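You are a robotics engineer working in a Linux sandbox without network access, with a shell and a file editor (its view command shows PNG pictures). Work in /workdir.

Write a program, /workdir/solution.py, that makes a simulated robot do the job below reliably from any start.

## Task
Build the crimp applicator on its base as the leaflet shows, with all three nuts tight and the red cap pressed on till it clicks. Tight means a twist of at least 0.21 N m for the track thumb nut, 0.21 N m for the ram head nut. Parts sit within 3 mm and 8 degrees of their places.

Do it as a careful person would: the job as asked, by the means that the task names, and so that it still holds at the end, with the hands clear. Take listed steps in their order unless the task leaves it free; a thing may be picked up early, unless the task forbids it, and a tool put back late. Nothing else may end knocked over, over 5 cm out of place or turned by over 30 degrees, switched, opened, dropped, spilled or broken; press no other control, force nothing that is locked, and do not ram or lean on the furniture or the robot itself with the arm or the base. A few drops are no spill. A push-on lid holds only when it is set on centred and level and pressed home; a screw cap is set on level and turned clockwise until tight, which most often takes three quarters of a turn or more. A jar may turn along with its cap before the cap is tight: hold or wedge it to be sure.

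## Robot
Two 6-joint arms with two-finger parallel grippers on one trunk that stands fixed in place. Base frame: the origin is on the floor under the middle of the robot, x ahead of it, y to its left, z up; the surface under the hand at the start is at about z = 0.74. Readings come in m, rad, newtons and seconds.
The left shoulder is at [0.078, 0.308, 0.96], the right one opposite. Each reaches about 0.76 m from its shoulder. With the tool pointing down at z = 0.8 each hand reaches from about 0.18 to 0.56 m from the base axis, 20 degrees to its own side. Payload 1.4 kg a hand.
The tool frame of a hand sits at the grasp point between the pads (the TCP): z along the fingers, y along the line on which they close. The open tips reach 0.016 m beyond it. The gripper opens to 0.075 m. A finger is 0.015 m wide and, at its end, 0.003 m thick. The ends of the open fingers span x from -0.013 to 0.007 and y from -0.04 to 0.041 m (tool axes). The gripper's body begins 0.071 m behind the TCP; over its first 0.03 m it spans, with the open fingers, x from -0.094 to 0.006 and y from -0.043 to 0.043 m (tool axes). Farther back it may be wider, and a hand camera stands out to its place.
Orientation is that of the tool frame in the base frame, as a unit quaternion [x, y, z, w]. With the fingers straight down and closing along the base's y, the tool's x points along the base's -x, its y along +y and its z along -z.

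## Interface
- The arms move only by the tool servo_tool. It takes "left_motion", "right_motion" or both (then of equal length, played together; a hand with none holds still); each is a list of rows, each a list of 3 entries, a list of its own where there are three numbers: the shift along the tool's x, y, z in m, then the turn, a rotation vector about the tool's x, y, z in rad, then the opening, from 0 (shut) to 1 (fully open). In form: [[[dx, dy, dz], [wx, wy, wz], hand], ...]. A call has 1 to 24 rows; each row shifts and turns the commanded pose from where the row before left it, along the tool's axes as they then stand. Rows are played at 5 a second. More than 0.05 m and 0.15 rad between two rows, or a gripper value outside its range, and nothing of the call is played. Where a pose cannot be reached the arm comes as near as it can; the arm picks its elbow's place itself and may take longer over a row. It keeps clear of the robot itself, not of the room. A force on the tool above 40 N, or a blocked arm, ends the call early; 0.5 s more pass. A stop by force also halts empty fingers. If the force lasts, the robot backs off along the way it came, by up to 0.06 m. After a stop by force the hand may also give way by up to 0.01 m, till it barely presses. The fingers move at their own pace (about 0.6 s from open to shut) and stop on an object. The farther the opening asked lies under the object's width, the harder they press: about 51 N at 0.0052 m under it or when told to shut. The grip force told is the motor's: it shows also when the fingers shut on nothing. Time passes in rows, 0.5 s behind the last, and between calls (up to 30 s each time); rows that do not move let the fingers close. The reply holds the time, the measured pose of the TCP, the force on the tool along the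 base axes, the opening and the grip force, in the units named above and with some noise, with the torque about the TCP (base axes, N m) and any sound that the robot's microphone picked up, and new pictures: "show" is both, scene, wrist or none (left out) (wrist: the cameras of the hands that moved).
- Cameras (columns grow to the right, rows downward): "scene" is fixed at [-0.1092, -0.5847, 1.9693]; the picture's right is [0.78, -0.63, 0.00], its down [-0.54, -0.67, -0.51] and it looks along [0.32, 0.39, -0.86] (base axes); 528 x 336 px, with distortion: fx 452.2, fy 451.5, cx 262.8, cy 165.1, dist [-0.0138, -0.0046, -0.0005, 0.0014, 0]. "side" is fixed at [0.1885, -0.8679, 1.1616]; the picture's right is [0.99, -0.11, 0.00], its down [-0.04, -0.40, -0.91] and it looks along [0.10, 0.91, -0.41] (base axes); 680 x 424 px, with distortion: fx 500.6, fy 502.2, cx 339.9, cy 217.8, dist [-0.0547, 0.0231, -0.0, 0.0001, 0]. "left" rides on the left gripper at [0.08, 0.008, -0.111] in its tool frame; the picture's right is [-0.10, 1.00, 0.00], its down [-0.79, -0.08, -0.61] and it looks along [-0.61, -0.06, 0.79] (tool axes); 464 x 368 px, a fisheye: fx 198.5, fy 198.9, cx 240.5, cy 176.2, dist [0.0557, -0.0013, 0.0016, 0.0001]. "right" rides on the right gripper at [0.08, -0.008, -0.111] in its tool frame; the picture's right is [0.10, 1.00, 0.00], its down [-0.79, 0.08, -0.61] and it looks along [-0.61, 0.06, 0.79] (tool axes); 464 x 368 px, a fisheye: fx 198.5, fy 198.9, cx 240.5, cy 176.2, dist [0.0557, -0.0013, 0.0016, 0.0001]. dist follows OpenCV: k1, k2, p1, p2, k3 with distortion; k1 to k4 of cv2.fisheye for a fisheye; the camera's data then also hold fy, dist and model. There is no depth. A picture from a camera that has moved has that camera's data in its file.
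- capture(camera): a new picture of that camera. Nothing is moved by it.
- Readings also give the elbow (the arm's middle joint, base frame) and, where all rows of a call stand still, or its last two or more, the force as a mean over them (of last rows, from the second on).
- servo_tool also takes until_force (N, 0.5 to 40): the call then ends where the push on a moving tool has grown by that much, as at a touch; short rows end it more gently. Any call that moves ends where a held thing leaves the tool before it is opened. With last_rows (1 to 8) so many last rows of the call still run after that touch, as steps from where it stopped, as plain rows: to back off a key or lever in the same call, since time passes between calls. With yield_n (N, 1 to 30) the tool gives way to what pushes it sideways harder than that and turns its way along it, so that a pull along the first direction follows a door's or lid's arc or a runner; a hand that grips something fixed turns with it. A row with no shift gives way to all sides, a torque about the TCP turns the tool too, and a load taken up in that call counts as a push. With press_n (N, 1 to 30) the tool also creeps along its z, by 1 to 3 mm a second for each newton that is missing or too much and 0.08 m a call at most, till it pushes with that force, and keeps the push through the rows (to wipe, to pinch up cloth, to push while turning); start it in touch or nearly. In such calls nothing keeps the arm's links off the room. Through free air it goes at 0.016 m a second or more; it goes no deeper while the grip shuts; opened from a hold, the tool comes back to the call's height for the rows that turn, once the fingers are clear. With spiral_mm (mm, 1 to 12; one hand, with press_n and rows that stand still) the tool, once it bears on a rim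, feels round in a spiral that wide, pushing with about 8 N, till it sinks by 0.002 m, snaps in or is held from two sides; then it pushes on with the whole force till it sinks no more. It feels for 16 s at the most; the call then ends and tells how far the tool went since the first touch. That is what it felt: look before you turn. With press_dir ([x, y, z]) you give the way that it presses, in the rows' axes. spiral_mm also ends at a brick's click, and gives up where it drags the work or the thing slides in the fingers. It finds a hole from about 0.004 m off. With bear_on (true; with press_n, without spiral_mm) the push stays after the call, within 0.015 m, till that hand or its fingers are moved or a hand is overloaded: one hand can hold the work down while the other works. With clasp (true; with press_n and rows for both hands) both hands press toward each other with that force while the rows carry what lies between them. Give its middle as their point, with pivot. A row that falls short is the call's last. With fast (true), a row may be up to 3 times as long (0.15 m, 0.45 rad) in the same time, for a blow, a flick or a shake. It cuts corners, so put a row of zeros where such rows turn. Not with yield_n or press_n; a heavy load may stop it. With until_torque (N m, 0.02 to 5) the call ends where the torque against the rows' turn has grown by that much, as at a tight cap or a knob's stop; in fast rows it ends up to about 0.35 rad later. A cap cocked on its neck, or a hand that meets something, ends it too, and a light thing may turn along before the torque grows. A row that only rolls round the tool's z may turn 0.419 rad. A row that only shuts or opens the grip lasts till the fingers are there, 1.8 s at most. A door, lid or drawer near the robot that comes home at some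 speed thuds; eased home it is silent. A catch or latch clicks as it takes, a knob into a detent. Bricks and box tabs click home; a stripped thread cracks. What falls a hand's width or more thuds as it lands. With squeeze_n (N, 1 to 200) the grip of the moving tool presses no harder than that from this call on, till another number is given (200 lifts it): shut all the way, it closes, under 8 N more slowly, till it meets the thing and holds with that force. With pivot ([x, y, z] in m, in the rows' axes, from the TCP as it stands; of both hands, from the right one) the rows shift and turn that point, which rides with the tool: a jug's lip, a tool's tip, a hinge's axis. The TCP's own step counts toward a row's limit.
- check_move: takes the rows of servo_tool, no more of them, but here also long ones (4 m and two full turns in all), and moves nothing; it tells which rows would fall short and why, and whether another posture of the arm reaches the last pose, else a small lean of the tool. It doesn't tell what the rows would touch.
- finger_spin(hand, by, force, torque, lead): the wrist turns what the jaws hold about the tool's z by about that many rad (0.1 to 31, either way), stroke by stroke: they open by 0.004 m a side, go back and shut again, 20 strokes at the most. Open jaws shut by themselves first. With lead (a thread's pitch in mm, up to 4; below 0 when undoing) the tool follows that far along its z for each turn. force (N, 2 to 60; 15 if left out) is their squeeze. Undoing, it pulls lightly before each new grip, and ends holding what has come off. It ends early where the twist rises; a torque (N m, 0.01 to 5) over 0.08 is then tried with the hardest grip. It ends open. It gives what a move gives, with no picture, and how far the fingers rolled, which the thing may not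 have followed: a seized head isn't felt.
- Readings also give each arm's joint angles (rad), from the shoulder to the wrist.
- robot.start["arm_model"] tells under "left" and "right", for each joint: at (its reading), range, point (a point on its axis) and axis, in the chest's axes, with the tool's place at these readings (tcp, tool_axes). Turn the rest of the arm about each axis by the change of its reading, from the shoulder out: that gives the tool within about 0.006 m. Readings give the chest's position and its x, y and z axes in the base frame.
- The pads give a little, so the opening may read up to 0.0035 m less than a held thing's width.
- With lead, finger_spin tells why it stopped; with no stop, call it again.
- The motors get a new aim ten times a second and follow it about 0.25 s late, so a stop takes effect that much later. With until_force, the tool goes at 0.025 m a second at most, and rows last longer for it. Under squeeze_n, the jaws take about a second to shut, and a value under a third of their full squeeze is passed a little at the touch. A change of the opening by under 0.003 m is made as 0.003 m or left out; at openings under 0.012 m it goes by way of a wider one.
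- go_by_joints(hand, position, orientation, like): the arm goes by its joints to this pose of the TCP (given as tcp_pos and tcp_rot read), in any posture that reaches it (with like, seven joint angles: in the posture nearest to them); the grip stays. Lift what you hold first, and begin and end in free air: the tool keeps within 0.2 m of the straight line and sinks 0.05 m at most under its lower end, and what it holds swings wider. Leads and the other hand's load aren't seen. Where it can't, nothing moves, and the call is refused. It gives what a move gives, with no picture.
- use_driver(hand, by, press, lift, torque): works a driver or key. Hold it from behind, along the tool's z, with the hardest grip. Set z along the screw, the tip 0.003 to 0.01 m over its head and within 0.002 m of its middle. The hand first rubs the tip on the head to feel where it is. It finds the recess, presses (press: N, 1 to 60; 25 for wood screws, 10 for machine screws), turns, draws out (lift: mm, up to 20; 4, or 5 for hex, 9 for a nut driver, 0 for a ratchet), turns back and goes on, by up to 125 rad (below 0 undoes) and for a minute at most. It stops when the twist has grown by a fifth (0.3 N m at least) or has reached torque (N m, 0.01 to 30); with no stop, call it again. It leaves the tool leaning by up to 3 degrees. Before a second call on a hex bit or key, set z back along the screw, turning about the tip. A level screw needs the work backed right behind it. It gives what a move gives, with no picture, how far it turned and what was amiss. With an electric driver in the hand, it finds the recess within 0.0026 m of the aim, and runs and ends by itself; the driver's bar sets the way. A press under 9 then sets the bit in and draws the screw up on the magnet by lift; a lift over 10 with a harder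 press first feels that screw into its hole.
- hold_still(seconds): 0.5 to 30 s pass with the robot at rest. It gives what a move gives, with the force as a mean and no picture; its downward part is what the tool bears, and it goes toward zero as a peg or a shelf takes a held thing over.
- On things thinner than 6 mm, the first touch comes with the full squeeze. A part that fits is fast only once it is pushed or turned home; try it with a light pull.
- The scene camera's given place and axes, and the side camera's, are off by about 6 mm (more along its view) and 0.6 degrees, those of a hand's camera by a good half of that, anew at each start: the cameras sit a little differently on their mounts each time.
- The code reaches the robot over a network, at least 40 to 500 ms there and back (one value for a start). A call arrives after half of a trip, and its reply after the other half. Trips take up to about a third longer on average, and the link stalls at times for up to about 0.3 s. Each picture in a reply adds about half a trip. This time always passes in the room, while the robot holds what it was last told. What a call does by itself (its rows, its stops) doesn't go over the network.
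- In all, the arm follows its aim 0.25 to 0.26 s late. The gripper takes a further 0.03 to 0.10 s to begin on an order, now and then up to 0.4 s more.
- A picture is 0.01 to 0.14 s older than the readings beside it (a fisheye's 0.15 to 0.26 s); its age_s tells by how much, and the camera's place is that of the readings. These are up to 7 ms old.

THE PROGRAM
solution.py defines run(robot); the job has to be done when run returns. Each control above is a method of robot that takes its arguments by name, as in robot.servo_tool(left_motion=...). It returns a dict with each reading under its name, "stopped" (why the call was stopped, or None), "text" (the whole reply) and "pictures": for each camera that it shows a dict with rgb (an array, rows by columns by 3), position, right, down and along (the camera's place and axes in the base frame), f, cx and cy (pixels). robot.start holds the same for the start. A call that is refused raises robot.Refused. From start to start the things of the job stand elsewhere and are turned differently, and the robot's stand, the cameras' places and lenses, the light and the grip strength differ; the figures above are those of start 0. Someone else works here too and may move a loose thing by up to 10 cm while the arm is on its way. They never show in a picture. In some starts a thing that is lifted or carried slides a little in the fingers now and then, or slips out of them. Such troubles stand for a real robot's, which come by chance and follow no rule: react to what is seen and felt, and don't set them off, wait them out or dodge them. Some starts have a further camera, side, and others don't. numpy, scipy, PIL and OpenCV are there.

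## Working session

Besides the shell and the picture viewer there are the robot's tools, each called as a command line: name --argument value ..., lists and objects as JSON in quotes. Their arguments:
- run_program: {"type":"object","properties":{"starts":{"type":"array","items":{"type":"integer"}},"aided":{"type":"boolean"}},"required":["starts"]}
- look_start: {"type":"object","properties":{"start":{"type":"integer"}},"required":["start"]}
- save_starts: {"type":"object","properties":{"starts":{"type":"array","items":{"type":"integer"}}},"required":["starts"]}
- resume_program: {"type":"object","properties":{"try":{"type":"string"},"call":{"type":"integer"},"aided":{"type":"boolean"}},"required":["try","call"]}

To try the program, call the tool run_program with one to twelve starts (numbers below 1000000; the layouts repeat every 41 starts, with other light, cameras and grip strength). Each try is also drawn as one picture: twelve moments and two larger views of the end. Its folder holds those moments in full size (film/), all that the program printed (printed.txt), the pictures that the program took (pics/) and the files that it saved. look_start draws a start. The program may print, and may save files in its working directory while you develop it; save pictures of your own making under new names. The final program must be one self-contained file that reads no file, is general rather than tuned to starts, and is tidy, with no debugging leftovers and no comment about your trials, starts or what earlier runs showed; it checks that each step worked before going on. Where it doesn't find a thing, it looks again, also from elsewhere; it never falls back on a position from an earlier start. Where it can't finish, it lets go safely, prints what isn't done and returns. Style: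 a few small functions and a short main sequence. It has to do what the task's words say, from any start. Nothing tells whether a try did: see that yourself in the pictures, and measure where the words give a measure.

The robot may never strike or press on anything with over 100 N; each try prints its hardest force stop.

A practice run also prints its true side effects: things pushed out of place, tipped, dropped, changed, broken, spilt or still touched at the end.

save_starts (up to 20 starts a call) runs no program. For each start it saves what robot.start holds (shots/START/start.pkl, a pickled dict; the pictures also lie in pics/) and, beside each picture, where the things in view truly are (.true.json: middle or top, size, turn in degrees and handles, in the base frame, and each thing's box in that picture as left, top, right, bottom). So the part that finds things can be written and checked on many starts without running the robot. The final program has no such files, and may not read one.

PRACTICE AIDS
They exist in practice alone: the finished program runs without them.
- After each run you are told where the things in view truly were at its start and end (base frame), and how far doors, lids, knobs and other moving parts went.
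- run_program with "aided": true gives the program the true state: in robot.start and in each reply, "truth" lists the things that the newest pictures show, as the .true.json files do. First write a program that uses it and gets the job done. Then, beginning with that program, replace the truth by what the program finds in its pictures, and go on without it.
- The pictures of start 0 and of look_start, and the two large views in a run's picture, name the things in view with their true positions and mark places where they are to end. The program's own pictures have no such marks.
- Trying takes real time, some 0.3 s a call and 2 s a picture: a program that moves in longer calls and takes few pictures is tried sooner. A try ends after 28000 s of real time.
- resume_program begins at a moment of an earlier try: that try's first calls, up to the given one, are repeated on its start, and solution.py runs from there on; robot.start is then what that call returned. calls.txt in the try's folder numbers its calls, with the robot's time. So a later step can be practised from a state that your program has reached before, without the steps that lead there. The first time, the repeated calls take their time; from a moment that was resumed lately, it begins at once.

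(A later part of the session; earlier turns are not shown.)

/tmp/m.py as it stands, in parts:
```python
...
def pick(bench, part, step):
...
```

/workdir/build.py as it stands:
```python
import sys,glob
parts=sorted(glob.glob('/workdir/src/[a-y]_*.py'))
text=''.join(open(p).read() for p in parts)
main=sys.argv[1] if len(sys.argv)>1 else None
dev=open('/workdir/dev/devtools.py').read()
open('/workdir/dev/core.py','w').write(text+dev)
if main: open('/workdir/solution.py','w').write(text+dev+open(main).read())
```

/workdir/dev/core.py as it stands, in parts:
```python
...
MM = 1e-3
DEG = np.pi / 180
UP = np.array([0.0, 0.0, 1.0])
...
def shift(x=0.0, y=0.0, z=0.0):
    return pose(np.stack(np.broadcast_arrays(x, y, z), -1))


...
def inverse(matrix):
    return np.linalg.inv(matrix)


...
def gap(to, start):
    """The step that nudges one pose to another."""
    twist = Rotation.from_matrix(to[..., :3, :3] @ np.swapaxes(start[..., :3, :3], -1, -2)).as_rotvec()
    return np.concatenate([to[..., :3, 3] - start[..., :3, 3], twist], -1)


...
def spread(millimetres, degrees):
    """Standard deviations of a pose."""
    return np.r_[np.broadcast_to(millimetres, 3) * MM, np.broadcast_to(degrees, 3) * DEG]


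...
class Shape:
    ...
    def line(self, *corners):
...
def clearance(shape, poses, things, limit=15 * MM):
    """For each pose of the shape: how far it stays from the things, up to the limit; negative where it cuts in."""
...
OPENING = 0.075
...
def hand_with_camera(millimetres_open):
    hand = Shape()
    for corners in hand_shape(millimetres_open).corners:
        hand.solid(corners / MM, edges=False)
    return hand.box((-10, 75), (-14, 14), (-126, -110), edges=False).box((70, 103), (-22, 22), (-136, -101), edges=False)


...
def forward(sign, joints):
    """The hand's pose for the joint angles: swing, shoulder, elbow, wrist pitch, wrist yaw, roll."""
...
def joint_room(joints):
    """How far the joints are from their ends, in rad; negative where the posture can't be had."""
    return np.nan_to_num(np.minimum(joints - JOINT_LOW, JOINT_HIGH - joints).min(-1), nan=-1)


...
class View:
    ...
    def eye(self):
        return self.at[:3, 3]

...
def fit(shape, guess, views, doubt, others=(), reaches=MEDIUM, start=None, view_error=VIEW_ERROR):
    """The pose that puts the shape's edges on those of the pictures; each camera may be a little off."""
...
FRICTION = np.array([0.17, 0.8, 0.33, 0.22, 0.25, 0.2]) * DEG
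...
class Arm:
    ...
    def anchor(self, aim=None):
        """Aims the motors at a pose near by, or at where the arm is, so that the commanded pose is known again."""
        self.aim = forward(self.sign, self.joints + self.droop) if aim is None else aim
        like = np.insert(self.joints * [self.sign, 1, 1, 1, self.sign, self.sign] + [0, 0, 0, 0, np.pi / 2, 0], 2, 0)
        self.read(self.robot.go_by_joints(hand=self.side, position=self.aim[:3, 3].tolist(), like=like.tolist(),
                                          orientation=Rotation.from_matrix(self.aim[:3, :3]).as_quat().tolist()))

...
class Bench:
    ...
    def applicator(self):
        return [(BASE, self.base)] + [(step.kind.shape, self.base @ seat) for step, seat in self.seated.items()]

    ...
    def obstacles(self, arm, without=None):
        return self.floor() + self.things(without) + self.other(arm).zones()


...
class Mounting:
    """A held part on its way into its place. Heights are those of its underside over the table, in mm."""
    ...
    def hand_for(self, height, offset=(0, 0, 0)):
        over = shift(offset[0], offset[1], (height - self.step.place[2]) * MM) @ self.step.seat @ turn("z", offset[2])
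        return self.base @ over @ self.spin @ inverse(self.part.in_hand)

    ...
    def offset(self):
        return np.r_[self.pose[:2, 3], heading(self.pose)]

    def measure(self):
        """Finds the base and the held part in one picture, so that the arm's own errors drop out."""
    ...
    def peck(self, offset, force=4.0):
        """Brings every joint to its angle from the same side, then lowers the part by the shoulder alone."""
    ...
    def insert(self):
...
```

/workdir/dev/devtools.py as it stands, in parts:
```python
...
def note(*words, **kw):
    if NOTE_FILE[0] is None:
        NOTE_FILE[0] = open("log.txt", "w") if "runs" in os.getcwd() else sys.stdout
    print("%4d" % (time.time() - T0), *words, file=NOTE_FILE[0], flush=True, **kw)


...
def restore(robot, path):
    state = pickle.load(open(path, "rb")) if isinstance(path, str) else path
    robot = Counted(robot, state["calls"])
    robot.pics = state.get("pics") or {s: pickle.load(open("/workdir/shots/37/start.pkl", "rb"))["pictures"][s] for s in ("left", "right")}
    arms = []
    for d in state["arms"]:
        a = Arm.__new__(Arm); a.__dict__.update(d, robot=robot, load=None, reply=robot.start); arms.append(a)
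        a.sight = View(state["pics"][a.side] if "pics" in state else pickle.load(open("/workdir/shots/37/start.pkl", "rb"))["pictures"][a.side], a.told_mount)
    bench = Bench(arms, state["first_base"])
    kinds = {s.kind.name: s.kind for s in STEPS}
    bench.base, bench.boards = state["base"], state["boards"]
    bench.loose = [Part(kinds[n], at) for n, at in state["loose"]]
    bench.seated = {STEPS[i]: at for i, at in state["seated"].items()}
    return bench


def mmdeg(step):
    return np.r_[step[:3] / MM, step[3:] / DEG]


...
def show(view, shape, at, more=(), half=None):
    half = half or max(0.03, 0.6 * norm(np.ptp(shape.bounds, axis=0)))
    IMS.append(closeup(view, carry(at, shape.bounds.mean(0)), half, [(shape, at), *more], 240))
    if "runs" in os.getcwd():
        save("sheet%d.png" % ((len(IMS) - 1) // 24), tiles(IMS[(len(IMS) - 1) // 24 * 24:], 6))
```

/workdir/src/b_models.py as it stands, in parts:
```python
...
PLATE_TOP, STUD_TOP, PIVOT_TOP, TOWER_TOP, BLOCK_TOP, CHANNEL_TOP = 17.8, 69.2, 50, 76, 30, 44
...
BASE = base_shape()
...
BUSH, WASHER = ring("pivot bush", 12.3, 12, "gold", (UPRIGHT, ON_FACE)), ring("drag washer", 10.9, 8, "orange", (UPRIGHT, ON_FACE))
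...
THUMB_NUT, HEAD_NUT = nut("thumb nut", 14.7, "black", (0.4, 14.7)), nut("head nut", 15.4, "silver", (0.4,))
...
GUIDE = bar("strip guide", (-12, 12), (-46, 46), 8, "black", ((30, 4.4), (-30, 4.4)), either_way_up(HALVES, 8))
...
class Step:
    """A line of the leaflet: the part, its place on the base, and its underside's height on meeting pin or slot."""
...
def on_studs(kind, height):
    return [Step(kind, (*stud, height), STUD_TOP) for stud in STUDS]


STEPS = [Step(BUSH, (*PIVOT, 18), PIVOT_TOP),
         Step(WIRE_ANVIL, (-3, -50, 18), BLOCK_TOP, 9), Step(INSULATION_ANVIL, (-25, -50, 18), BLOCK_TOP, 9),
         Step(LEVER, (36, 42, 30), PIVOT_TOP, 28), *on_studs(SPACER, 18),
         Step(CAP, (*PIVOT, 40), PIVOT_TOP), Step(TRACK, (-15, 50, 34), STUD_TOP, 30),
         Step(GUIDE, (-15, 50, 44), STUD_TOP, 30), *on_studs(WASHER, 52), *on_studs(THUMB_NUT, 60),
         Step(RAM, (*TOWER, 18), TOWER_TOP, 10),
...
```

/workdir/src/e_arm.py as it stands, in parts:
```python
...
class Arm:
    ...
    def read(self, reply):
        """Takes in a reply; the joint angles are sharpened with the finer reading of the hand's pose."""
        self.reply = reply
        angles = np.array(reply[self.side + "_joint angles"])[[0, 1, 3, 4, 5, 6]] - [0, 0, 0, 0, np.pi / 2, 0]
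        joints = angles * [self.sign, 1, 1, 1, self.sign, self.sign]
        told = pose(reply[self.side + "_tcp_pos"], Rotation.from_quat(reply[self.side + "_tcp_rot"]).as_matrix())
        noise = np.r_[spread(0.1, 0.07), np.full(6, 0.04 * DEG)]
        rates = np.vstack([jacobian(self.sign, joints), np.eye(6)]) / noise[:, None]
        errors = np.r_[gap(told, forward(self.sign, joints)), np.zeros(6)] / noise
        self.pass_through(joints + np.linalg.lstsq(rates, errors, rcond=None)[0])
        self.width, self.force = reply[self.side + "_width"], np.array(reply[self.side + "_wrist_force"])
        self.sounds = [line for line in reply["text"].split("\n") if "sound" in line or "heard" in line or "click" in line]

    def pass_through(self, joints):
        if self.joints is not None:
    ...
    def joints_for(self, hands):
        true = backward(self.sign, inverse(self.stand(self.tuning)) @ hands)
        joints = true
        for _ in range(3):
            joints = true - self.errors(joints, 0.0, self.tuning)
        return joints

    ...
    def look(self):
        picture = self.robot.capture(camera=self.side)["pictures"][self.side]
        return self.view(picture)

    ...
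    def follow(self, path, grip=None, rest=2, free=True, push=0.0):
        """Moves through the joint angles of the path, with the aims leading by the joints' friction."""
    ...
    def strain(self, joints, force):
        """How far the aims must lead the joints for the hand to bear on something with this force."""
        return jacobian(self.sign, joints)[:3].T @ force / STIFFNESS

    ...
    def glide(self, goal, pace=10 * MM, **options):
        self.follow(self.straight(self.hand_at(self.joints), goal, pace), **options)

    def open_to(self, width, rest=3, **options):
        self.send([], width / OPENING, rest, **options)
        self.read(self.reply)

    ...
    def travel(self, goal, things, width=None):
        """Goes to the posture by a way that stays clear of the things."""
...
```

```bash
cd /workdir; cat runs/026_start37/log.txt
```

```text
  38 red cap left cost 4.4379985988981066 pinch 0 depth 0 tilt -30.0
  48   fit 0.6465172702750444 112 [ 1.93 -2.26 -1.28  0.37  0.    0.01]
  49   shut [ 0.08  0.91 -0.28 -0.06  0.13  0.04] width 16.6 18.0 56.7
  50   part 0.54 29 [-0.82 -0.03 -0.09  0.    0.23 -0.  ]
  54   base 0.41 397 [ 0.02 -0.61 -1.06 -0.35 -0.08  0.1 ]
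  54   part 0.37 30 [ 0.01 -0.07  0.1  -0.03  0.5   0.01]
  55   peck aim [0. 0. 0.] got [-0.93 -1.22 -0.16] h -8.2 F [-0.4 -0.1  3.8]
  55 time_s: 359.1
left_tcp_pos: [0.5208, 0.0957, 0.7948]
left_tcp_rot: [0.682, 0.69, -0.181, 0.161]
left_wrist_force: [-0.4, -0.1, 3.8]
left_ft_torque: [0.0, -0.01, -0.03]
left_width: 0.0166
left_grasp_force: 56.3
left_joint angles: [0.34, 0.988, 0.0, 1.103, 0.899, 1.103, -1.183]
left_elbow: [0.2869, 0.22, 1.1051]
right_tcp_pos: [0.2886, -0.4119, 1.009]
right_tcp_rot: [0.224, 0.975, -0.001, 0.001]
right_wrist_force: [1.0, 0.0, 0.1]
right_ft_torque: [-0.02, -0.02, 0.03]
right_width: 0.0252
right_grasp_force: 0.1
right_joint angles: [-0.454, 0.101, 0.0, 1.602, 1.433, 1.573, -0.002]
right_elbow: [0.1021, -0.32, 1.2229]
left joints allow a turn about the tool's z of: [0.873, -3.316]
chest position: [0.0003, -0.0001, 0.9599]
chest axes: [[1.0, 0.0, 0.0], [0.0, 1.0, 0.0], [0.0, 0.0, 1.0]] ['stopped', 'text', 'time_s', 'left_tcp_pos', 'left_tcp_rot', 'left_wrist_force', 'left_ft_torque', 'left_width', 'left_grasp_force', 'left_joint angles', 'left_elbow', 'right_tcp_pos', 'right_tcp_rot', 'right_wrist_force', 'right_ft_torque', 'right_width', 'right_grasp_force', 'right_joint angles', 'right_elbow', "left joints allow a turn about the tool's z of", 'chest position', 'chest axes', 'truth', 'pictures']
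  56   press 6 [-1.21 -1.55 -0.2 ] h 1.2 F [-0.8  0.7  8.3] ['time_s: 360.6']
  57   press 9 [-1.35 -1.46 -0.23] h -0.1 F [ 0.1  0.9 10.4] ['time_s: 362.0', 'heard: snap']
  58   press 12 [-1.48 -1.3  -0.22] h -0.6 F [-1.2  1.6 12.8] ['time_s: 363.4']
  59   press 15 [-2.14 -1.68 -0.2 ] h -1.5 F [-2.9  2.9 15.7] ['time_s: 364.8']
  61   press 18 [-2.44 -1.71 -0.19] h -1.8 F [-1.7  1.6 19. ] ['time_s: 366.2']
  62   press 21 [-3.01 -1.42 -0.09] h -2.4 F [-0.8  1.5 22.3] ['time_s: 367.6']
  63   relax [-0.54 -3.26 -0.26] h 1.1 F [-1.6 -0.4 -0.7]
  65   pull [ 0.08 -3.2  -0.18] h 2.2 F [ 1.5 -2.  -5.9]
  70 CHECKPOINT 6 189
  70 feed track left cost 2.556635607428148 pinch 1 depth 0 tilt -7.5
  76   fit 0.44113702958860795 152 [-2.18 -1.17 -3.46  0.18  2.11  0.26]
  78   shut [-0.87 -0.52  1.85 -0.2   0.53 -0.07] width 41.599999999999994 42.0 55.9
  79   part 0.37 104 [-0.89  0.09  0.9   0.44 -0.27 -0.09]
  85   base 0.47 191 [ 0.98 -0.38 -0.41 -0.07 -0.12  0.08]
  85   part 0.48 104 [ 0.05 -0.03 -0.05  0.48 -0.09  0.06]
  87   peck aim [0. 0. 0.] got [-2.04  0.61 -0.03] h -14.7 F [ 0.  -1.2  0.7]
  91   lower [-2.01  0.25 -0.04] h -1.6 F [1.1 1.5 3.8] []
  94 CHECKPOINT 7 212
  94 strip guide left cost 3.341497180163982 pinch 0 depth 0 tilt 0.0
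 100   fit 0.5983566922986938 174 [-1.95 -0.2   0.71  0.37  0.65  0.02]
 102   shut [ 0.87  0.56 -0.36 -0.11  0.01  0.  ] width 23.4 24.0 56.3
 103   part 0.47 93 [-0.2  -0.05 -0.14 -0.06 -0.06  0.1 ]
 110   base 0.49 195 [ 1.48  0.39 -0.3   0.04  0.05  0.08]
 110   part 0.46 92 [ 0.02  0.1   0.1  -0.02 -0.23 -0.12]
 112   peck aim [0. 0. 0.] got [-2.19 -0.29 -0.02] h -13.7 F [-2.8  1.9 -0.1]
 115   lower [-1.72 -0.63  0.07] h -2.5 F [ 0.6 -0.5  3.3] []
 118 CHECKPOINT 8 235
 119 drag washer left cost 3.16393579459338 pinch 0 depth 0 tilt 0.0
 125   fit 0.7071702373943939 143 [-0.75  0.45 -0.    0.91 -1.57 -0.  ]
 128   shut [-0.25 -0.07  0.32  0.05 -0.06 -0.2 ] width 20.799999999999997 21.8 56.2
 128   part 0.49 48 [-0.44  0.05 -0.08  0.03 -0.34  0.  ]
 133   base 0.51 264 [ 0.78  0.45 -0.17 -0.08 -0.1   0.27]
 133   part 0.5 48 [ 0.22 -0.03 -0.01 -0.04 -0.47 -0.  ]
 135   peck aim [0. 0. 0.] got [-1.79 -0.56 -0.05] h -13.0 F [0.5 0.5 2.1]
 138   lower [-1.11 -0.43 -0.12] h -2.4 F [ 0.7 -0.9  5. ] []
 141 CHECKPOINT 9 258
 142 drag washer left cost 3.2391962211874548 pinch 0 depth 0 tilt 0.0
 148   fit 0.6751833188123468 144 [-1.4  -0.26  0.51 -1.04  0.02  0.01]
 151   shut [-0.16 -0.1   0.45  0.16 -0.17 -0.06] width 20.5 21.8 55.8
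 152   part 0.44 46 [-0.07  0.16  0.27  0.06 -0.11  0.  ]
 158   base 0.53 362 [ 0.38 -0.36  0.44  0.05  0.05 -0.03]
 158   part 0.46 46 [-0.02  0.13  0.14  0.14 -0.49  0.  ]
 160   peck aim [0. 0. 0.] got [-0.01 -1.9  -0.23] h 1.0 F [ 0.3 -0.6  5.9]
 163   peck aim [-0.03  0.11 -0.  ] got [-2.15  0.42 -0.02] h -14.1 F [-0.7  2.2  0.8]
 165   lower [-1.5  -0.05 -0.04] h -3.6 F [-1.5  1.2  3. ] []
 168 CHECKPOINT 10 282
```

View /workdir/runs/026_start37/sheet0.png

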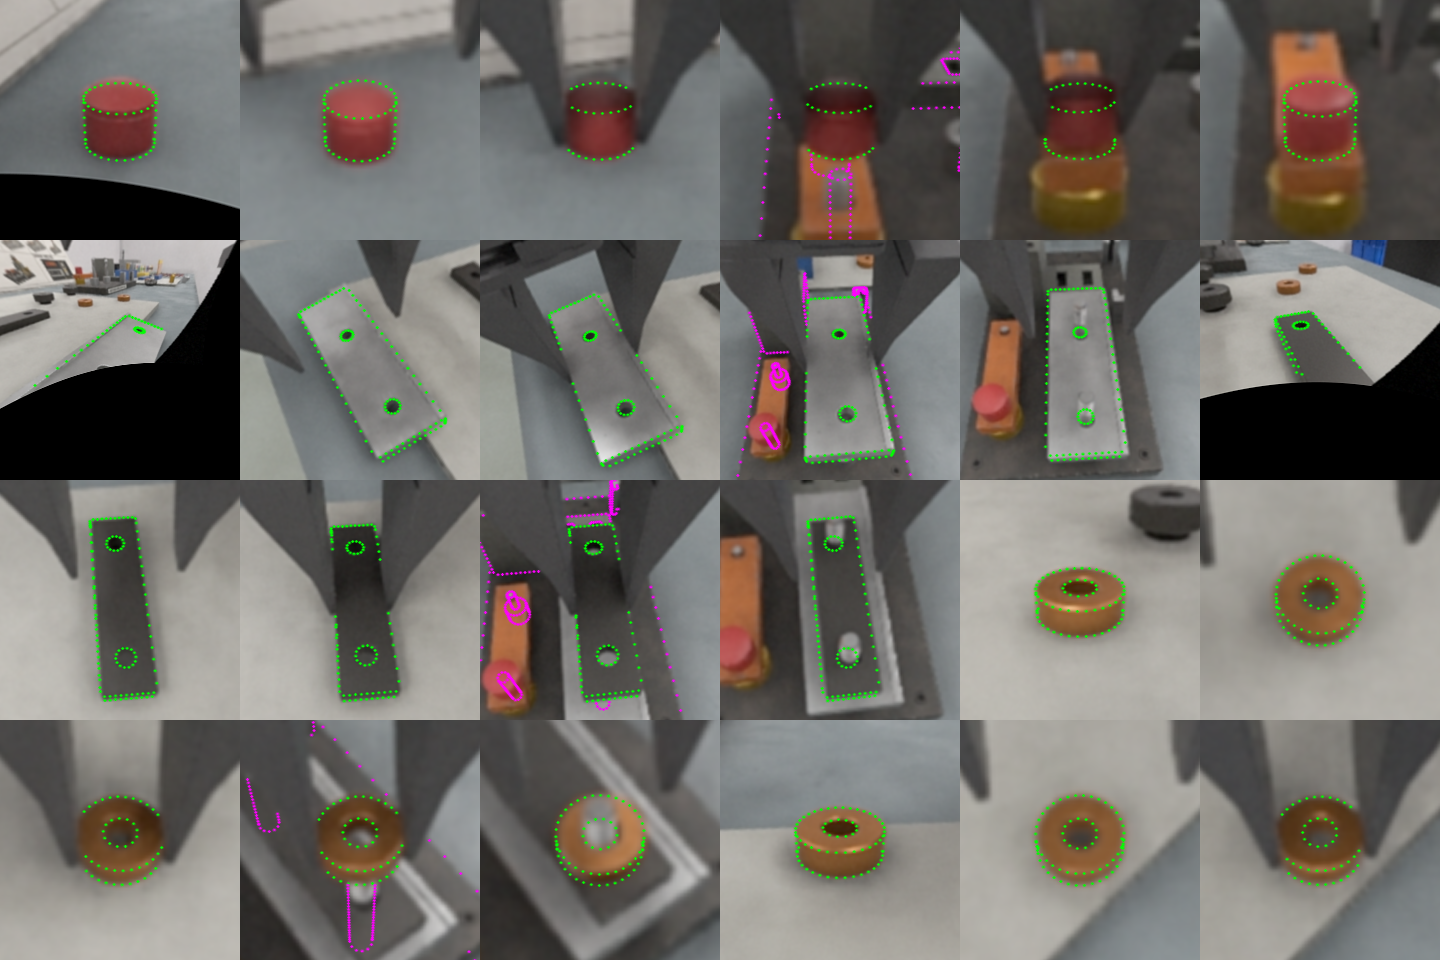

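```bash
cd /workdir; python - <<'E'
p='/workdir/src/b_models.py'
s=open(p).read()
s=s.replace('Step(GUIDE, (-15, 50, 44), STUD_TOP, 30), *on_studs(WASHER, 52), *on_studs(THUMB_NUT, 60)','Step(GUIDE, (-15, 50, 42), STUD_TOP, 30), *on_studs(WASHER, 50), *on_studs(THUMB_NUT, 58)')
open(p,'w').write(s)
p='/workdir/src/e_arm.py'
s=open(p).read()
s=s.replace('''        self.sounds = [line for line in reply["text"].split("\\n") if "sound" in line or "heard" in line or "click" in line]
''','''        self.twist = reply[self.side + "_ft_torque"][2]
        self.sounds = " ".join(line for line in reply["text"].split("\\n") if line.startswith("heard"))
''')
open(p,'w').write(s)
p='/workdir/dev/devtools.py'
s=open(p).read()
s=s.replace('bench.seated = {STEPS[i]: at for i, at in state["seated"].items()}','bench.seated = {STEPS[i]: STEPS[i].seat for i, at in state["seated"].items()}')
open(p,'w').write(s)
E
cat > dev/x8.py <<'E'


def run(robot):
    bench = restore(robot, "/workdir/runs/026_start37/cp_10.pkl")
    step = STEPS[11]
    part = [p for p in bench.loose if p.kind is step.kind][0]
    arm, spin = pick(bench, part, step)
    job = Mounting(bench, arm, step, spin)
    entry = step.entry
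    arm.travel(arm.joints_for(job.hand_for(entry + 22)), bench.obstacles(arm))
    arm.glide(job.hand_for(entry + 9), pace=5 * MM)
    job.measure()
    for off in ((3, 0, 0), (0, 3, 0), (-4, 0, 0), (0, 0, 0), (0, 0, 0), (-1, 0, 0), (-1, 0, 0)):
        job.peck(np.array(off) * MM)
        note("  peck", off, "got", job.offset / (MM, MM, DEG), "h %.1f" % (job.height - entry), "F", arm.force, arm.sounds)
    show(arm.look(), part.shape, arm.hand @ part.in_hand, [(BASE, job.base)])
    off, h = job.offset, job.height
    def ok(yaw):
        hand = job.hand_for(h, (off[0], off[1], yaw))
        return joint_room(arm.joints_for(hand)) > 0.05 and clearance(hand_with_camera(36), hand[None], bench.applicator())[0] > 2 * MM
    yaws = np.arange(-40, 41) * 5 * DEG
    good = np.array([ok(y) for y in yaws])
    note("good", yaws[good] / DEG)
    lo = hi = 40
    while lo > 0 and good[lo - 1]: lo -= 1
    while hi < 80 and good[hi + 1]: hi += 1
    now = 0.0
    def sweep(a, b, force, n=None):
        ys = np.linspace(a, b, int(abs(a - b) / 0.13) + 2)[1:]
        path = np.array([arm.joints_for(job.hand_for(h, (off[0], off[1], y))) for y in ys])
        arm.follow(path, rest=1, free=False, push=np.array([arm.strain(q, -force * UP) for q in path]))
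    for k in range(6):
        for a, b in zip(np.linspace(now, yaws[lo], 4), np.linspace(now, yaws[lo], 4)[1:]):
            sweep(a, b, 3)
            note("  turned", job.offset / (MM, MM, DEG), "h %.1f" % (job.height - entry), "F", arm.force, arm.twist, arm.sounds)
        h = job.height
        arm.follow([arm.joints], rest=0, free=False)
        arm.open_to(36 * MM)
        arm.load = None
        sweep(yaws[lo], yaws[hi], 0)
        view = arm.look()
        f = fit(part.shape, job.base @ shift(z=(h - 58) * MM) @ step.seat, [view], spread((0.3, 0.3, 3), 2), bench.applicator())
        note("  seen", f.support, mmdeg(gap(f.at, job.base @ step.seat)), "back at", job.offset / (MM, MM, DEG), "h %.1f" % (job.height - entry))
        show(view, part.shape, f.at, [(BASE, job.base)])
        arm.open_to(0)
        now = yaws[hi]
E
cat dev/common4.py dev/x8.py > /tmp/m.py; python build.py /tmp/m.py
```

```text
(no output)
```

resume_program --try "026_start37" --call 282 --aided true

```text
start 37: the program ran to its end; ended at 746 s after 78 calls; force stops 0; side effects: ap nut0 is still touched; picture: runs/027_start37/film.png
truly, at the start (base frame, m): applicator base middle [0.485, 0.02, 0.778], turned -90.0 degrees; track spacer middle [0.335, 0.26, 0.756], turned -90.0 degrees; drag washer middle [0.397, 0.243, 0.752], turned 79.0 degrees; track spacer middle [0.291, 0.175, 0.752], turned -166.0 degrees; drag washer middle [0.359, 0.185, 0.752], turned -70.0 degrees; feed track middle [0.292, 0.355, 0.751], turned 90.0 degrees; strip guide middle [0.41, 0.355, 0.752], turned -90.0 degrees; pivot bush middle [0.532, 0.205, 0.754], turned 174.0 degrees; feed lever middle [0.504, 0.34, 0.753], turned 4.0 degrees; applicator ram middle [0.486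, -0.175, 0.8], turned -90.0 degrees; wire anvil middle [0.321, -0.177, 0.761], turned -50.0 degrees; wire crimper middle [0.527, -0.265, 0.779], turned -90.0 degrees; insulation anvil middle [0.282, -0.282, 0.753], turned 137.0 degrees; insulation crimper middle [0.527, -0.335, 0.779], turned -90.0 degrees; wire dial middle [0.384, -0.122, 0.751], turned -105.0 degrees; insulation dial middle [0.408, -0.19, 0.753], turned 18.0 degrees
truly, at the end (base frame, m): applicator base middle [0.485, 0.02, 0.778], turned -90.0 degrees; drag washer middle [0.469, 0.1, 0.794], turned 46.0 degrees; drag washer middle [0.47, 0.04, 0.794], turned 105.0 degrees; feed track middle [0.469, 0.06, 0.779], turned -90.0 degrees; strip guide middle [0.47, 0.07, 0.786], turned 90.0 degrees; pivot bush middle [0.521, 0.09, 0.764], turned 166.0 degrees; feed lever middle [0.521, 0.062, 0.775], turned -89.0 degrees; applicator ram middle [0.486, -0.175, 0.8], turned -90.0 degrees; wire anvil middle [0.321, -0.177, 0.761], turned -50.0 degrees; wire crimper middle [0.527, -0.265, 0.779], turned -90.0 degrees; insulation anvil middle [0.282, -0.282, 0.753], turned 137.0 degrees; insulation crimper middle [0.527, -0.335, 0.779], turned -90.0 degrees; wire dial middle [0.384, -0.122, 0.751], turned -105.0 degrees; insulation dial middle [0.408, -0.19, 0.753], turned 18.0 degrees; finger guard middle [0.397, -0.325, 0.785], turned -90.0 degrees; track thumb nut middle [0.47, 0.1, 0.809], turned -138.0 degrees
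```

```bash
cd /workdir; cat runs/027_start37/log.txt; cat runs/027_start37/printed.txt | head
```

```text
 127 thumb nut left cost 0.5501650383877766 pinch 0 depth 2 tilt 0.0
 138   fit 0.5999681581431444 178 [-6.78 -3.28  0.8   0.1   0.06 -0.01]
 140   shut [ 1.   -0.04  1.3  -0.2   0.11 -0.01] width 25.7 28.0 55.9
 141   part 0.52 62 [ 0.7   0.09  0.74  0.03  0.84 -0.  ]
 145   base 0.5 268 [ 0.49  0.29 -0.12 -0.04  0.05  0.14]
 145   part 0.53 60 [-0.16  0.05  0.36  0.09  0.09 -0.  ]
 148   peck (3, 0, 0) got [ 3.04  0.06 -0.04] h 1.6 F [-0.5 -0.6  7.9] 
 151   peck (0, 3, 0) got [-0.72  3.33 -0.1 ] h 1.6 F [-2.5  1.5  7.4] 
 154   peck (-4, 0, 0) got [-3.96  1.11  0.01] h 1.8 F [-1.1  0.4  5.8] 
 158   peck (0, 0, 0) got [-0.2   1.34 -0.01] h 1.5 F [0.8 0.1 6.6] 
 161   peck (0, 0, 0) got [-0.53  0.01 -0.12] h -3.9 F [-2.1  1.4  4.2] 
 166   peck (-1, 0, 0) got [-0.99 -0.07 -0.09] h -4.0 F [ 1.1 -0.7  6.5] 
 169   peck (-1, 0, 0) got [-0.68  0.22  0.22] h -4.0 F [-2.2  1.4  4. ] 
 170 good [-200. -195. -190. -185. -180. -175. -170. -165. -160. -155.  -20.  -15.  -10.   -5.    0.    5.   10.   15.   20.   25.   30.   35.   40.   45.   50.   55.   60.   65.   70.   75.   80.   85.   90.   95.  100.  105.
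  110.  115.  120.  125.  130.  135.  140.  145.  150.  155.  160.  165.  170.  175.  180.  185.  190.  195.  200.]
 172   turned [-0.43 -0.01 -6.52] h -3.9 F [ 2.1 -1.   1.6] 0.06 
 173   turned [ -0.26   0.15 -13.3 ] h -3.9 F [ 0.9 -1.9  2.1] 0.0 
 175   turned [ -0.31   0.16 -19.79] h -3.9 F [ 1.1 -1.2  1.5] 0.08 
 180   seen 0.5686328700502709 [-0.31 -0.16  6.57  1.96 -2.17  0.02] back at [   0.75    0.09 -160.43] h -2.3
 187   turned [  1.46  -0.   127.38] h -3.5 F [ 1.1 -0.6  5.2] 0.05 
 191   turned [ 0.79 -2.14 53.75] h -3.8 F [ 2. -2.  2.] 0.05 
 196   turned [ -1.98  -1.34 -19.89] h -4.0 F [-0.6  0.7  1.9] 0.04 
 201   seen 0.36035839818447735 [-0.32 -0.15  4.84  1.78 -1.99  0.04] back at [   0.48    0.54 -160.55] h -2.7
 206   turned [  2.16   0.04 127.54] h -3.6 F [ 0.7 -1.3  3.3] 0.08 
 210   turned [ 0.96 -2.63 53.73] h -3.9 F [ 1.2 -0.9  2.4] 0.04 
 213   turned [ -2.04  -1.13 -19.82] h -4.0 F [ 1.4 -0.8  1.7] 0.07 
 219   seen 0.28448725406022607 [-0.28 -0.12  4.18 -0.08 -1.15  0.02] back at [   0.58    0.32 -160.39] h -2.4
 225   turned [  2.42  -0.12 127.44] h -3.5 F [-0.9 -0.1  2.4] 0.03 
 230   turned [ 1.01 -3.03 53.71] h -4.0 F [-0.1  0.6  1.6] 0.0 
 234   turned [ -2.62  -1.45 -19.98] h -4.2 F [ 1.3 -1.6  3.1] 0.06 
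 240   seen 0.24348133403012134 [-0.22 -0.05  5.23  0.49 -1.9  -0.01] back at [   0.3     1.15 -160.24] h -2.3
 247   turned [  2.69   0.2  127.6 ] h -3.4 F [-2.2  1.1  3.3] 0.06 
 251   turned [ 1.5  -2.77 53.93] h -3.4 F [ 3.4 -2.6  2.5] 0.05 
 255   turned [ -2.53  -1.68 -19.67] h -3.9 F [ 1.1 -1.6  3.8] 0.02 
 260   seen 0.22653157088484305 [-0.21 -0.04  5.34  0.99 -2.32 -0.01] back at [   1.11    0.67 -160.49] h -2.1
 267   turned [  2.23   0.2  127.45] h -3.1 F [-2.3  1.2  2.6] 0.06 
 271   turned [ 0.99 -3.01 53.82] h -3.3 F [ 2.8 -1.8  2.1] 0.04 
 275   turned [ -2.32  -1.39 -20.1 ] h -3.7 F [ 1.7 -2.3  2.8] 0.07 
 281   seen 0.19593184895132448 [-0.22  0.03  6.97  0.18 -1.99 -0.  ] back at [   0.63    0.78 -160.13] h -2.4
```

View /workdir/runs/027_start37/sheet0.png

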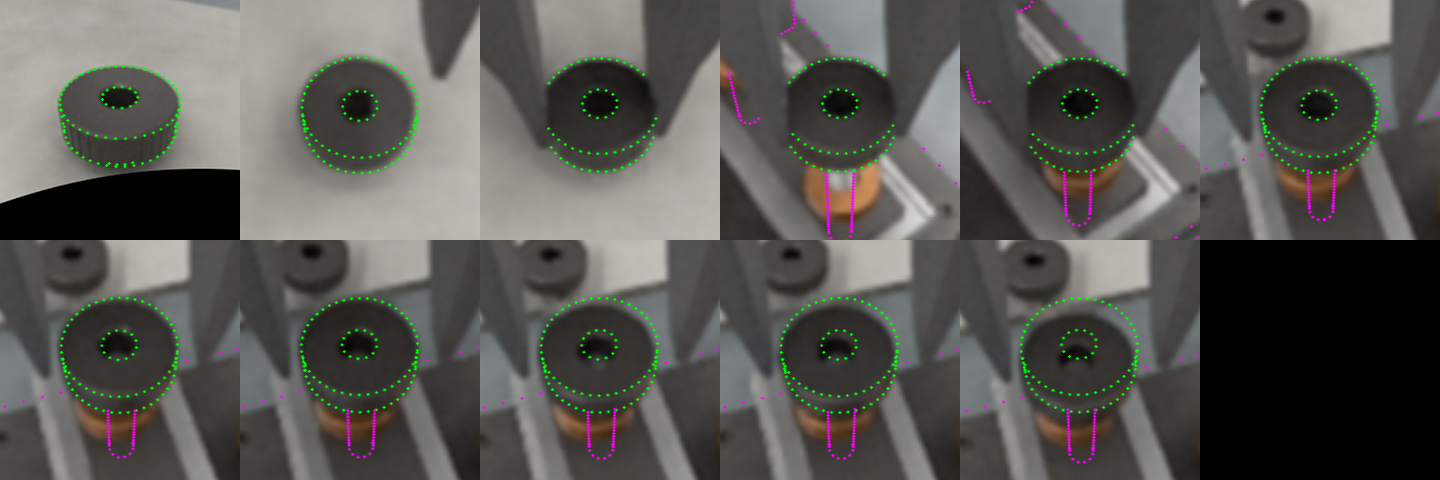

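```bash
cd /workdir; cat > dev/x8.py <<'E'


def run(robot):
    bench = restore(robot, "/workdir/runs/026_start37/cp_10.pkl")
    robot = bench.arms[0].robot
    step = STEPS[11]
    part = [p for p in bench.loose if p.kind is step.kind][0]
    arm, spin = pick(bench, part, step)
    job = Mounting(bench, arm, step, spin)
    job.insert()
    entry = step.entry
    off, h = job.offset, job.height
    def ok(yaw):
        hand = job.hand_for(h, (off[0], off[1], yaw))
        return joint_room(arm.joints_for(hand)) > 0.08 and clearance(hand_with_camera(40), hand[None], bench.applicator())[0] > 2 * MM
    yaws = np.arange(-48, 49) * 5 * DEG
    good = np.array([ok(y) for y in yaws])
    lo = hi = 48
    while lo > 0 and good[lo - 1]: lo -= 1
    while hi < 96 and good[hi + 1]: hi += 1
    note(yaws[lo] / DEG, yaws[hi] / DEG)
    def arc(a, b, force, pace):
        ys = np.linspace(a, b, int(abs(a - b) / pace) + 2)
        path = np.array([arm.joints_for(job.hand_for(h, (off[0], off[1], y))) for y in ys])
        way = np.sign(np.diff(path, axis=0))
        return path[1:] + arm.droop + way * FRICTION + np.array([arm.strain(q, -force * UP) for q in path[1:]])
    def play(items, **kw):
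        rows, last = [], arm.aim
        for aims, grip in items:
            for target in ([last] * aims if isinstance(aims, int) else forward(arm.sign, aims)):
                s = gap(inverse(last) @ target, np.eye(4))
                rows.append([s[:3].tolist(), s[3:].tolist(), grip])
                last = target
        reply = robot.servo_tool(**{arm.side + "_motion": rows}, **kw)
        arm.aim = last
        arm.read(reply)
        note("  ", len(rows), reply["stopped"], "short" in reply["text"], reply["time_s"], job.offset / (MM, MM, DEG), "h %.1f" % (job.height - entry), "F", arm.force, "T", arm.twist, "w %.1f" % (arm.width / MM), reply[arm.side + "_grasp_force"], arm.sounds)
    wide = 40 * MM / OPENING
    play([(arc(0, yaws[lo], 3, 0.3), 0)], fast=True, squeeze_n=10)
    tight = 0
    for k in range(22):
        squeeze = (10, 10, 15, 20, 25, 30, 40, 50, 60)[tight]
        play([(1, wide), (arc(yaws[lo], yaws[hi], 0, 0.42), wide), (1, wide), (1, 0), (arc(yaws[hi], yaws[lo], 2, 0.42), 0)], fast=True, squeeze_n=squeeze)
        h = max(58, h - 0.6)
        if arm.twist > 0.15 or tight:
            tight += 1
            if tight == 9:
                break
    arm.open_to(0.04)
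    show(arm.look(), part.shape, job.base @ step.seat)
E
cat dev/common4.py dev/x8.py > /tmp/m.py; python build.py /tmp/m.py
```

```text
(no output)
```

resume_program --try "026_start37" --call 282 --aided true

```text
start 37: the program ran to its end; ended at 764 s after 46 calls; force stops 0; side effects: none; picture: runs/028_start37/film.png
truly, at the start (base frame, m): applicator base middle [0.485, 0.02, 0.778], turned -90.0 degrees; track spacer middle [0.335, 0.26, 0.756], turned -90.0 degrees; drag washer middle [0.397, 0.243, 0.752], turned 79.0 degrees; track spacer middle [0.291, 0.175, 0.752], turned -166.0 degrees; drag washer middle [0.359, 0.185, 0.752], turned -70.0 degrees; feed track middle [0.292, 0.355, 0.751], turned 90.0 degrees; strip guide middle [0.41, 0.355, 0.752], turned -90.0 degrees; pivot bush middle [0.532, 0.205, 0.754], turned 174.0 degrees; feed lever middle [0.504, 0.34, 0.753], turned 4.0 degrees; applicator ram middle [0.486, -0.175, 0.8], turned -90.0 degrees; wire anvil middle [0.321, -0.177, 0.761], turned -50.0 degrees; wire crimper middle [0.527, -0.265, 0.779], turned -90.0 degrees; insulation anvil middle [0.282, -0.282, 0.753], turned 137.0 degrees; insulation crimper middle [0.527, -0.335, 0.779], turned -90.0 degrees; wire dial middle [0.384, -0.122, 0.751], turned -105.0 degrees; insulation dial middle [0.408, -0.19, 0.753], turned 18.0 degrees
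truly, at the end (base frame, m): applicator base middle [0.485, 0.02, 0.778], turned -90.0 degrees; drag washer middle [0.469, 0.1, 0.794], turned 46.0 degrees; drag washer middle [0.47, 0.04, 0.794], turned 105.0 degrees; feed track middle [0.469, 0.06, 0.779], turned -90.0 degrees; strip guide middle [0.47, 0.07, 0.786], turned 90.0 degrees; pivot bush middle [0.521, 0.09, 0.764], turned 166.0 degrees; feed lever middle [0.521, 0.062, 0.775], turned -90.0 degrees; applicator ram middle [0.486, -0.175, 0.8], turned -90.0 degrees; wire anvil middle [0.321, -0.177, 0.761], turned -50.0 degrees; wire crimper middle [0.527, -0.265, 0.779], turned -90.0 degrees; insulation anvil middle [0.282, -0.282, 0.753], turned 137.0 degrees; insulation crimper middle [0.527, -0.335, 0.779], turned -90.0 degrees; wire dial middle [0.384, -0.122, 0.751], turned -105.0 degrees; insulation dial middle [0.408, -0.19, 0.753], turned 18.0 degrees; finger guard middle [0.397, -0.325, 0.785], turned -90.0 degrees; track thumb nut middle [0.47, 0.1, 0.805], turned -147.0 degrees
```

```bash
cd /workdir; cat runs/028_start37/log.txt
```

```text
   1 thumb nut left cost 0.5501650383877766 pinch 0 depth 2 tilt 0.0
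  15   fit 0.5755208909284845 177 [-6.76 -2.97  0.88  0.21  0.05 -0.03]
  17   shut [ 0.16  0.6   0.39 -0.12 -0.03  0.11] width 25.7 28.0 56.1
  18   part 0.57 58 [-0.39  0.11  0.35  0.11  0.62 -0.  ]
  23   base 0.49 266 [ 0.67  0.47 -0.11 -0.06  0.08  0.19]
  23   part 0.49 60 [-0.16  0.07  0.2   0.21  0.07 -0.  ]
  25   peck aim [0. 0. 0.] got [ 0.01 -1.22 -0.06] h 1.9 F [ 0.8 -1.3  7.3]
  28   peck aim [-0.03  0.11 -0.  ] got [-1.66  1.37 -0.01] h 0.3 F [-0.9 -0.1  4.8]
  32   peck aim [0.14 0.07 0.  ] got [ 0.3   0.33 -0.1 ] h -0.1 F [-0.2  0.1  6. ]
  35   peck aim [-0.28 -0.24 -0.  ] got [ 0.88 -0.08  0.09] h -0.3 F [-0.2  0.4  5.3]
  38   peck aim [-0.84 -0.19 -0.  ] got [-1.29 -0.9  -0.06] h -5.6 F [ 0.5 -1.1  4.2]
  38 -20.0 205.0
  40    2 None False 615.5 [ -1.37  -1.28 -19.9 ] h -5.5 F [ 2.4 -3.3  2. ] T 0.05 w 26.5 14.3 
  46    23 None False 621.9 [ -0.54  -0.76 -19.8 ] h -5.3 F [ 3.4 -1.4  0.7] T 0.07 w 26.5 6.4 
  52    23 None False 628.4 [ -0.22  -1.01 -19.54] h -5.3 F [ 2.1 -0.8  1.8] T 0.05 w 26.5 9.5 
  59    23 None False 635.0 [ -0.07  -0.3  -19.42] h -6.2 F [ 2.  -1.5  2.8] T 0.07 w 26.5 10.4 
  66    23 None False 641.6 [  0.64   0.16 -19.71] h -6.4 F [ 4.  -3.1  1.4] T 0.07 w 26.5 10.3 
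  72    23 None False 648.2 [ -0.1   -0.41 -19.65] h -8.0 F [ 2.8 -0.3  1.5] T 0.07 w 26.5 10.7 
  78    23 None False 654.9 [  1.61   0.89 -19.53] h -8.0 F [ 4.4 -1.6  0.8] T 0.07 w 26.5 10.9 
  85    23 None False 661.5 [  0.62  -0.47 -19.61] h -9.2 F [ 0.5 -0.2  1.1] T 0.05 w 26.5 10.8 
  92    23 None False 668.1 [  1.54   0.43 -19.65] h -9.5 F [ 2.8 -1.6  1.9] T 0.02 w 26.5 10.7 
  98    23 None False 674.5 [  1.01   0.24 -19.74] h -9.9 F [ 1.9 -1.3  2. ] T 0.01 w 26.5 10.6 
 104    23 None False 682.1 [  0.2   -0.07 -19.06] h -11.4 F [ 2.2 -1.6  1.1] T 0.12 w 27.3 11.0 
 109    23 None False 688.8 [ -3.    -2.29 -19.18] h -15.0 F [-0.6 -0.1  0.3] T 0.1 w 27.3 7.8 
 113    23 None False 695.0 [ -1.75  -1.61 -19.02] h -14.7 F [ 2.8 -2.2  0.3] T 0.15 w 27.0 8.0 
 118    23 None False 701.6 [  4.22   2.23 -18.98] h -14.0 F [ 3.8 -1.3  0.2] T 0.03 w 27.0 7.9 
 123    23 None False 708.2 [ -1.46  -0.8  -19.46] h -15.2 F [-1.2  1.   0.6] T 0.02 w 27.0 7.9 
 128    23 None False 714.9 [ -2.03  -1.76 -19.25] h -15.4 F [ 2.4 -2.   0.4] T 0.06 w 27.0 8.3 
 133    23 None False 721.6 [ -3.19  -2.14 -19.42] h -15.5 F [-1.3  1.   0. ] T 0.01 w 27.0 8.0 
 137    23 None False 728.1 [ -1.98  -1.58 -19.3 ] h -15.8 F [-0.2  0.5 -0.2] T 0.07 w 27.0 8.5 
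 142    23 None False 734.7 [ -4.03  -2.94 -19.36] h -15.6 F [ 0.3 -1.3  0.6] T 0.02 w 27.0 8.9 
 147    23 None False 741.7 [ -4.47  -3.21 -19.53] h -16.0 F [ 1.6 -1.9  0.6] T 0.02 w 26.8 8.0 
 152    23 None False 748.1 [  1.06  -0.7  -19.13] h -14.9 F [ 4.2 -0.6 -0.1] T 0.05 w 27.3 9.8 
 157    23 None False 754.7 [ -3.11  -2.5  -19.23] h -16.6 F [-0.6  1.1  1.6] T 0.06 w 27.3 8.7 
 162    23 stopped in row 18 (left hand): the held thing left the tool; the commanded pose is now the measured one False 761.5 [-27.86   9.78  96.99] h -7.7 F [0.5 0.5 1.2] T -0.01 w 0.0 2.2 
```

```bash
cd /workdir; python - <<'E'
p='/workdir/dev/x8.py'
s=open(p).read()
i=s.index('    wide = 40')
s=s[:i]+'''        if reply["stopped"]:
            arm.anchor()
        return reply["stopped"]
    wide = 40 * MM / OPENING
    play([(arc(0, yaws[lo], 3, 0.3), 0)], fast=True, squeeze_n=25)
    for k in range(14):
        play([(1, wide), (arc(yaws[lo], yaws[hi], 0, 0.42), wide), (1, wide), (1, 0)], fast=True)
        if play([(arc(yaws[hi], yaws[lo], 2, 0.42), 0)], fast=True, until_torque=0.15):
            break
        h = max(58, h - 0.6)
    for squeeze, torque in ((25, 0.2), (25, 0.3), (40, 0.3), (40, 0.4), (200, 0.4), (200, 0.5), (200, 0.7), (200, 1.0), (200, 1.5)):
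        now = job.offset[2]
        now += 2 * np.pi * (now < yaws[lo] - 0.3)
        note("squeeze", squeeze, "torque", torque)
        play([(1, wide), (arc(now, 2.5, 0, 0.42), wide), (1, wide), (1, 0)], fast=True, squeeze_n=squeeze)
        play([(arc(2.5, 1.3, 2, 0.055), 0)], until_torque=torque)
    arm.open_to(0.04)
    show(arm.look(), part.shape, job.base @ step.seat)
'''
open(p,'w').write(s)
E
cat dev/common4.py dev/x8.py > /tmp/m.py; python build.py /tmp/m.py
```

```text
(no output)
```

resume_program --try "026_start37" --call 282 --aided true

```text
start 37: the program ran to its end; ended at 752 s after 66 calls; force stops 0; side effects: none; picture: runs/029_start37/film.png
truly, at the start (base frame, m): applicator base middle [0.485, 0.02, 0.778], turned -90.0 degrees; track spacer middle [0.335, 0.26, 0.756], turned -90.0 degrees; drag washer middle [0.397, 0.243, 0.752], turned 79.0 degrees; track spacer middle [0.291, 0.175, 0.752], turned -166.0 degrees; drag washer middle [0.359, 0.185, 0.752], turned -70.0 degrees; feed track middle [0.292, 0.355, 0.751], turned 90.0 degrees; strip guide middle [0.41, 0.355, 0.752], turned -90.0 degrees; pivot bush middle [0.532, 0.205, 0.754], turned 174.0 degrees; feed lever middle [0.504, 0.34, 0.753], turned 4.0 degrees; applicator ram middle [0.486, -0.175, 0.8], turned -90.0 degrees; wire anvil middle [0.321, -0.177, 0.761], turned -50.0 degrees; wire crimper middle [0.527, -0.265, 0.779], turned -90.0 degrees; insulation anvil middle [0.282, -0.282, 0.753], turned 137.0 degrees; insulation crimper middle [0.527, -0.335, 0.779], turned -90.0 degrees; wire dial middle [0.384, -0.122, 0.751], turned -105.0 degrees; insulation dial middle [0.408, -0.19, 0.753], turned 18.0 degrees
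truly, at the end (base frame, m): applicator base middle [0.485, 0.02, 0.778], turned -90.0 degrees; drag washer middle [0.469, 0.1, 0.794], turned 45.0 degrees; drag washer middle [0.47, 0.04, 0.794], turned 105.0 degrees; feed track middle [0.469, 0.06, 0.779], turned -90.0 degrees; strip guide middle [0.47, 0.07, 0.786], turned 90.0 degrees; pivot bush middle [0.521, 0.09, 0.764], turned 165.0 degrees; feed lever middle [0.521, 0.062, 0.775], turned -90.0 degrees; applicator ram middle [0.486, -0.175, 0.8], turned -90.0 degrees; wire anvil middle [0.321, -0.177, 0.761], turned -50.0 degrees; wire crimper middle [0.527, -0.265, 0.779], turned -90.0 degrees; insulation anvil middle [0.282, -0.282, 0.753], turned 137.0 degrees; insulation crimper middle [0.527, -0.335, 0.779], turned -90.0 degrees; wire dial middle [0.384, -0.122, 0.751], turned -105.0 degrees; insulation dial middle [0.408, -0.19, 0.753], turned 18.0 degrees; finger guard middle [0.397, -0.325, 0.785], turned -90.0 degrees; track thumb nut middle [0.47, 0.1, 0.805], turned -157.0 degrees
```

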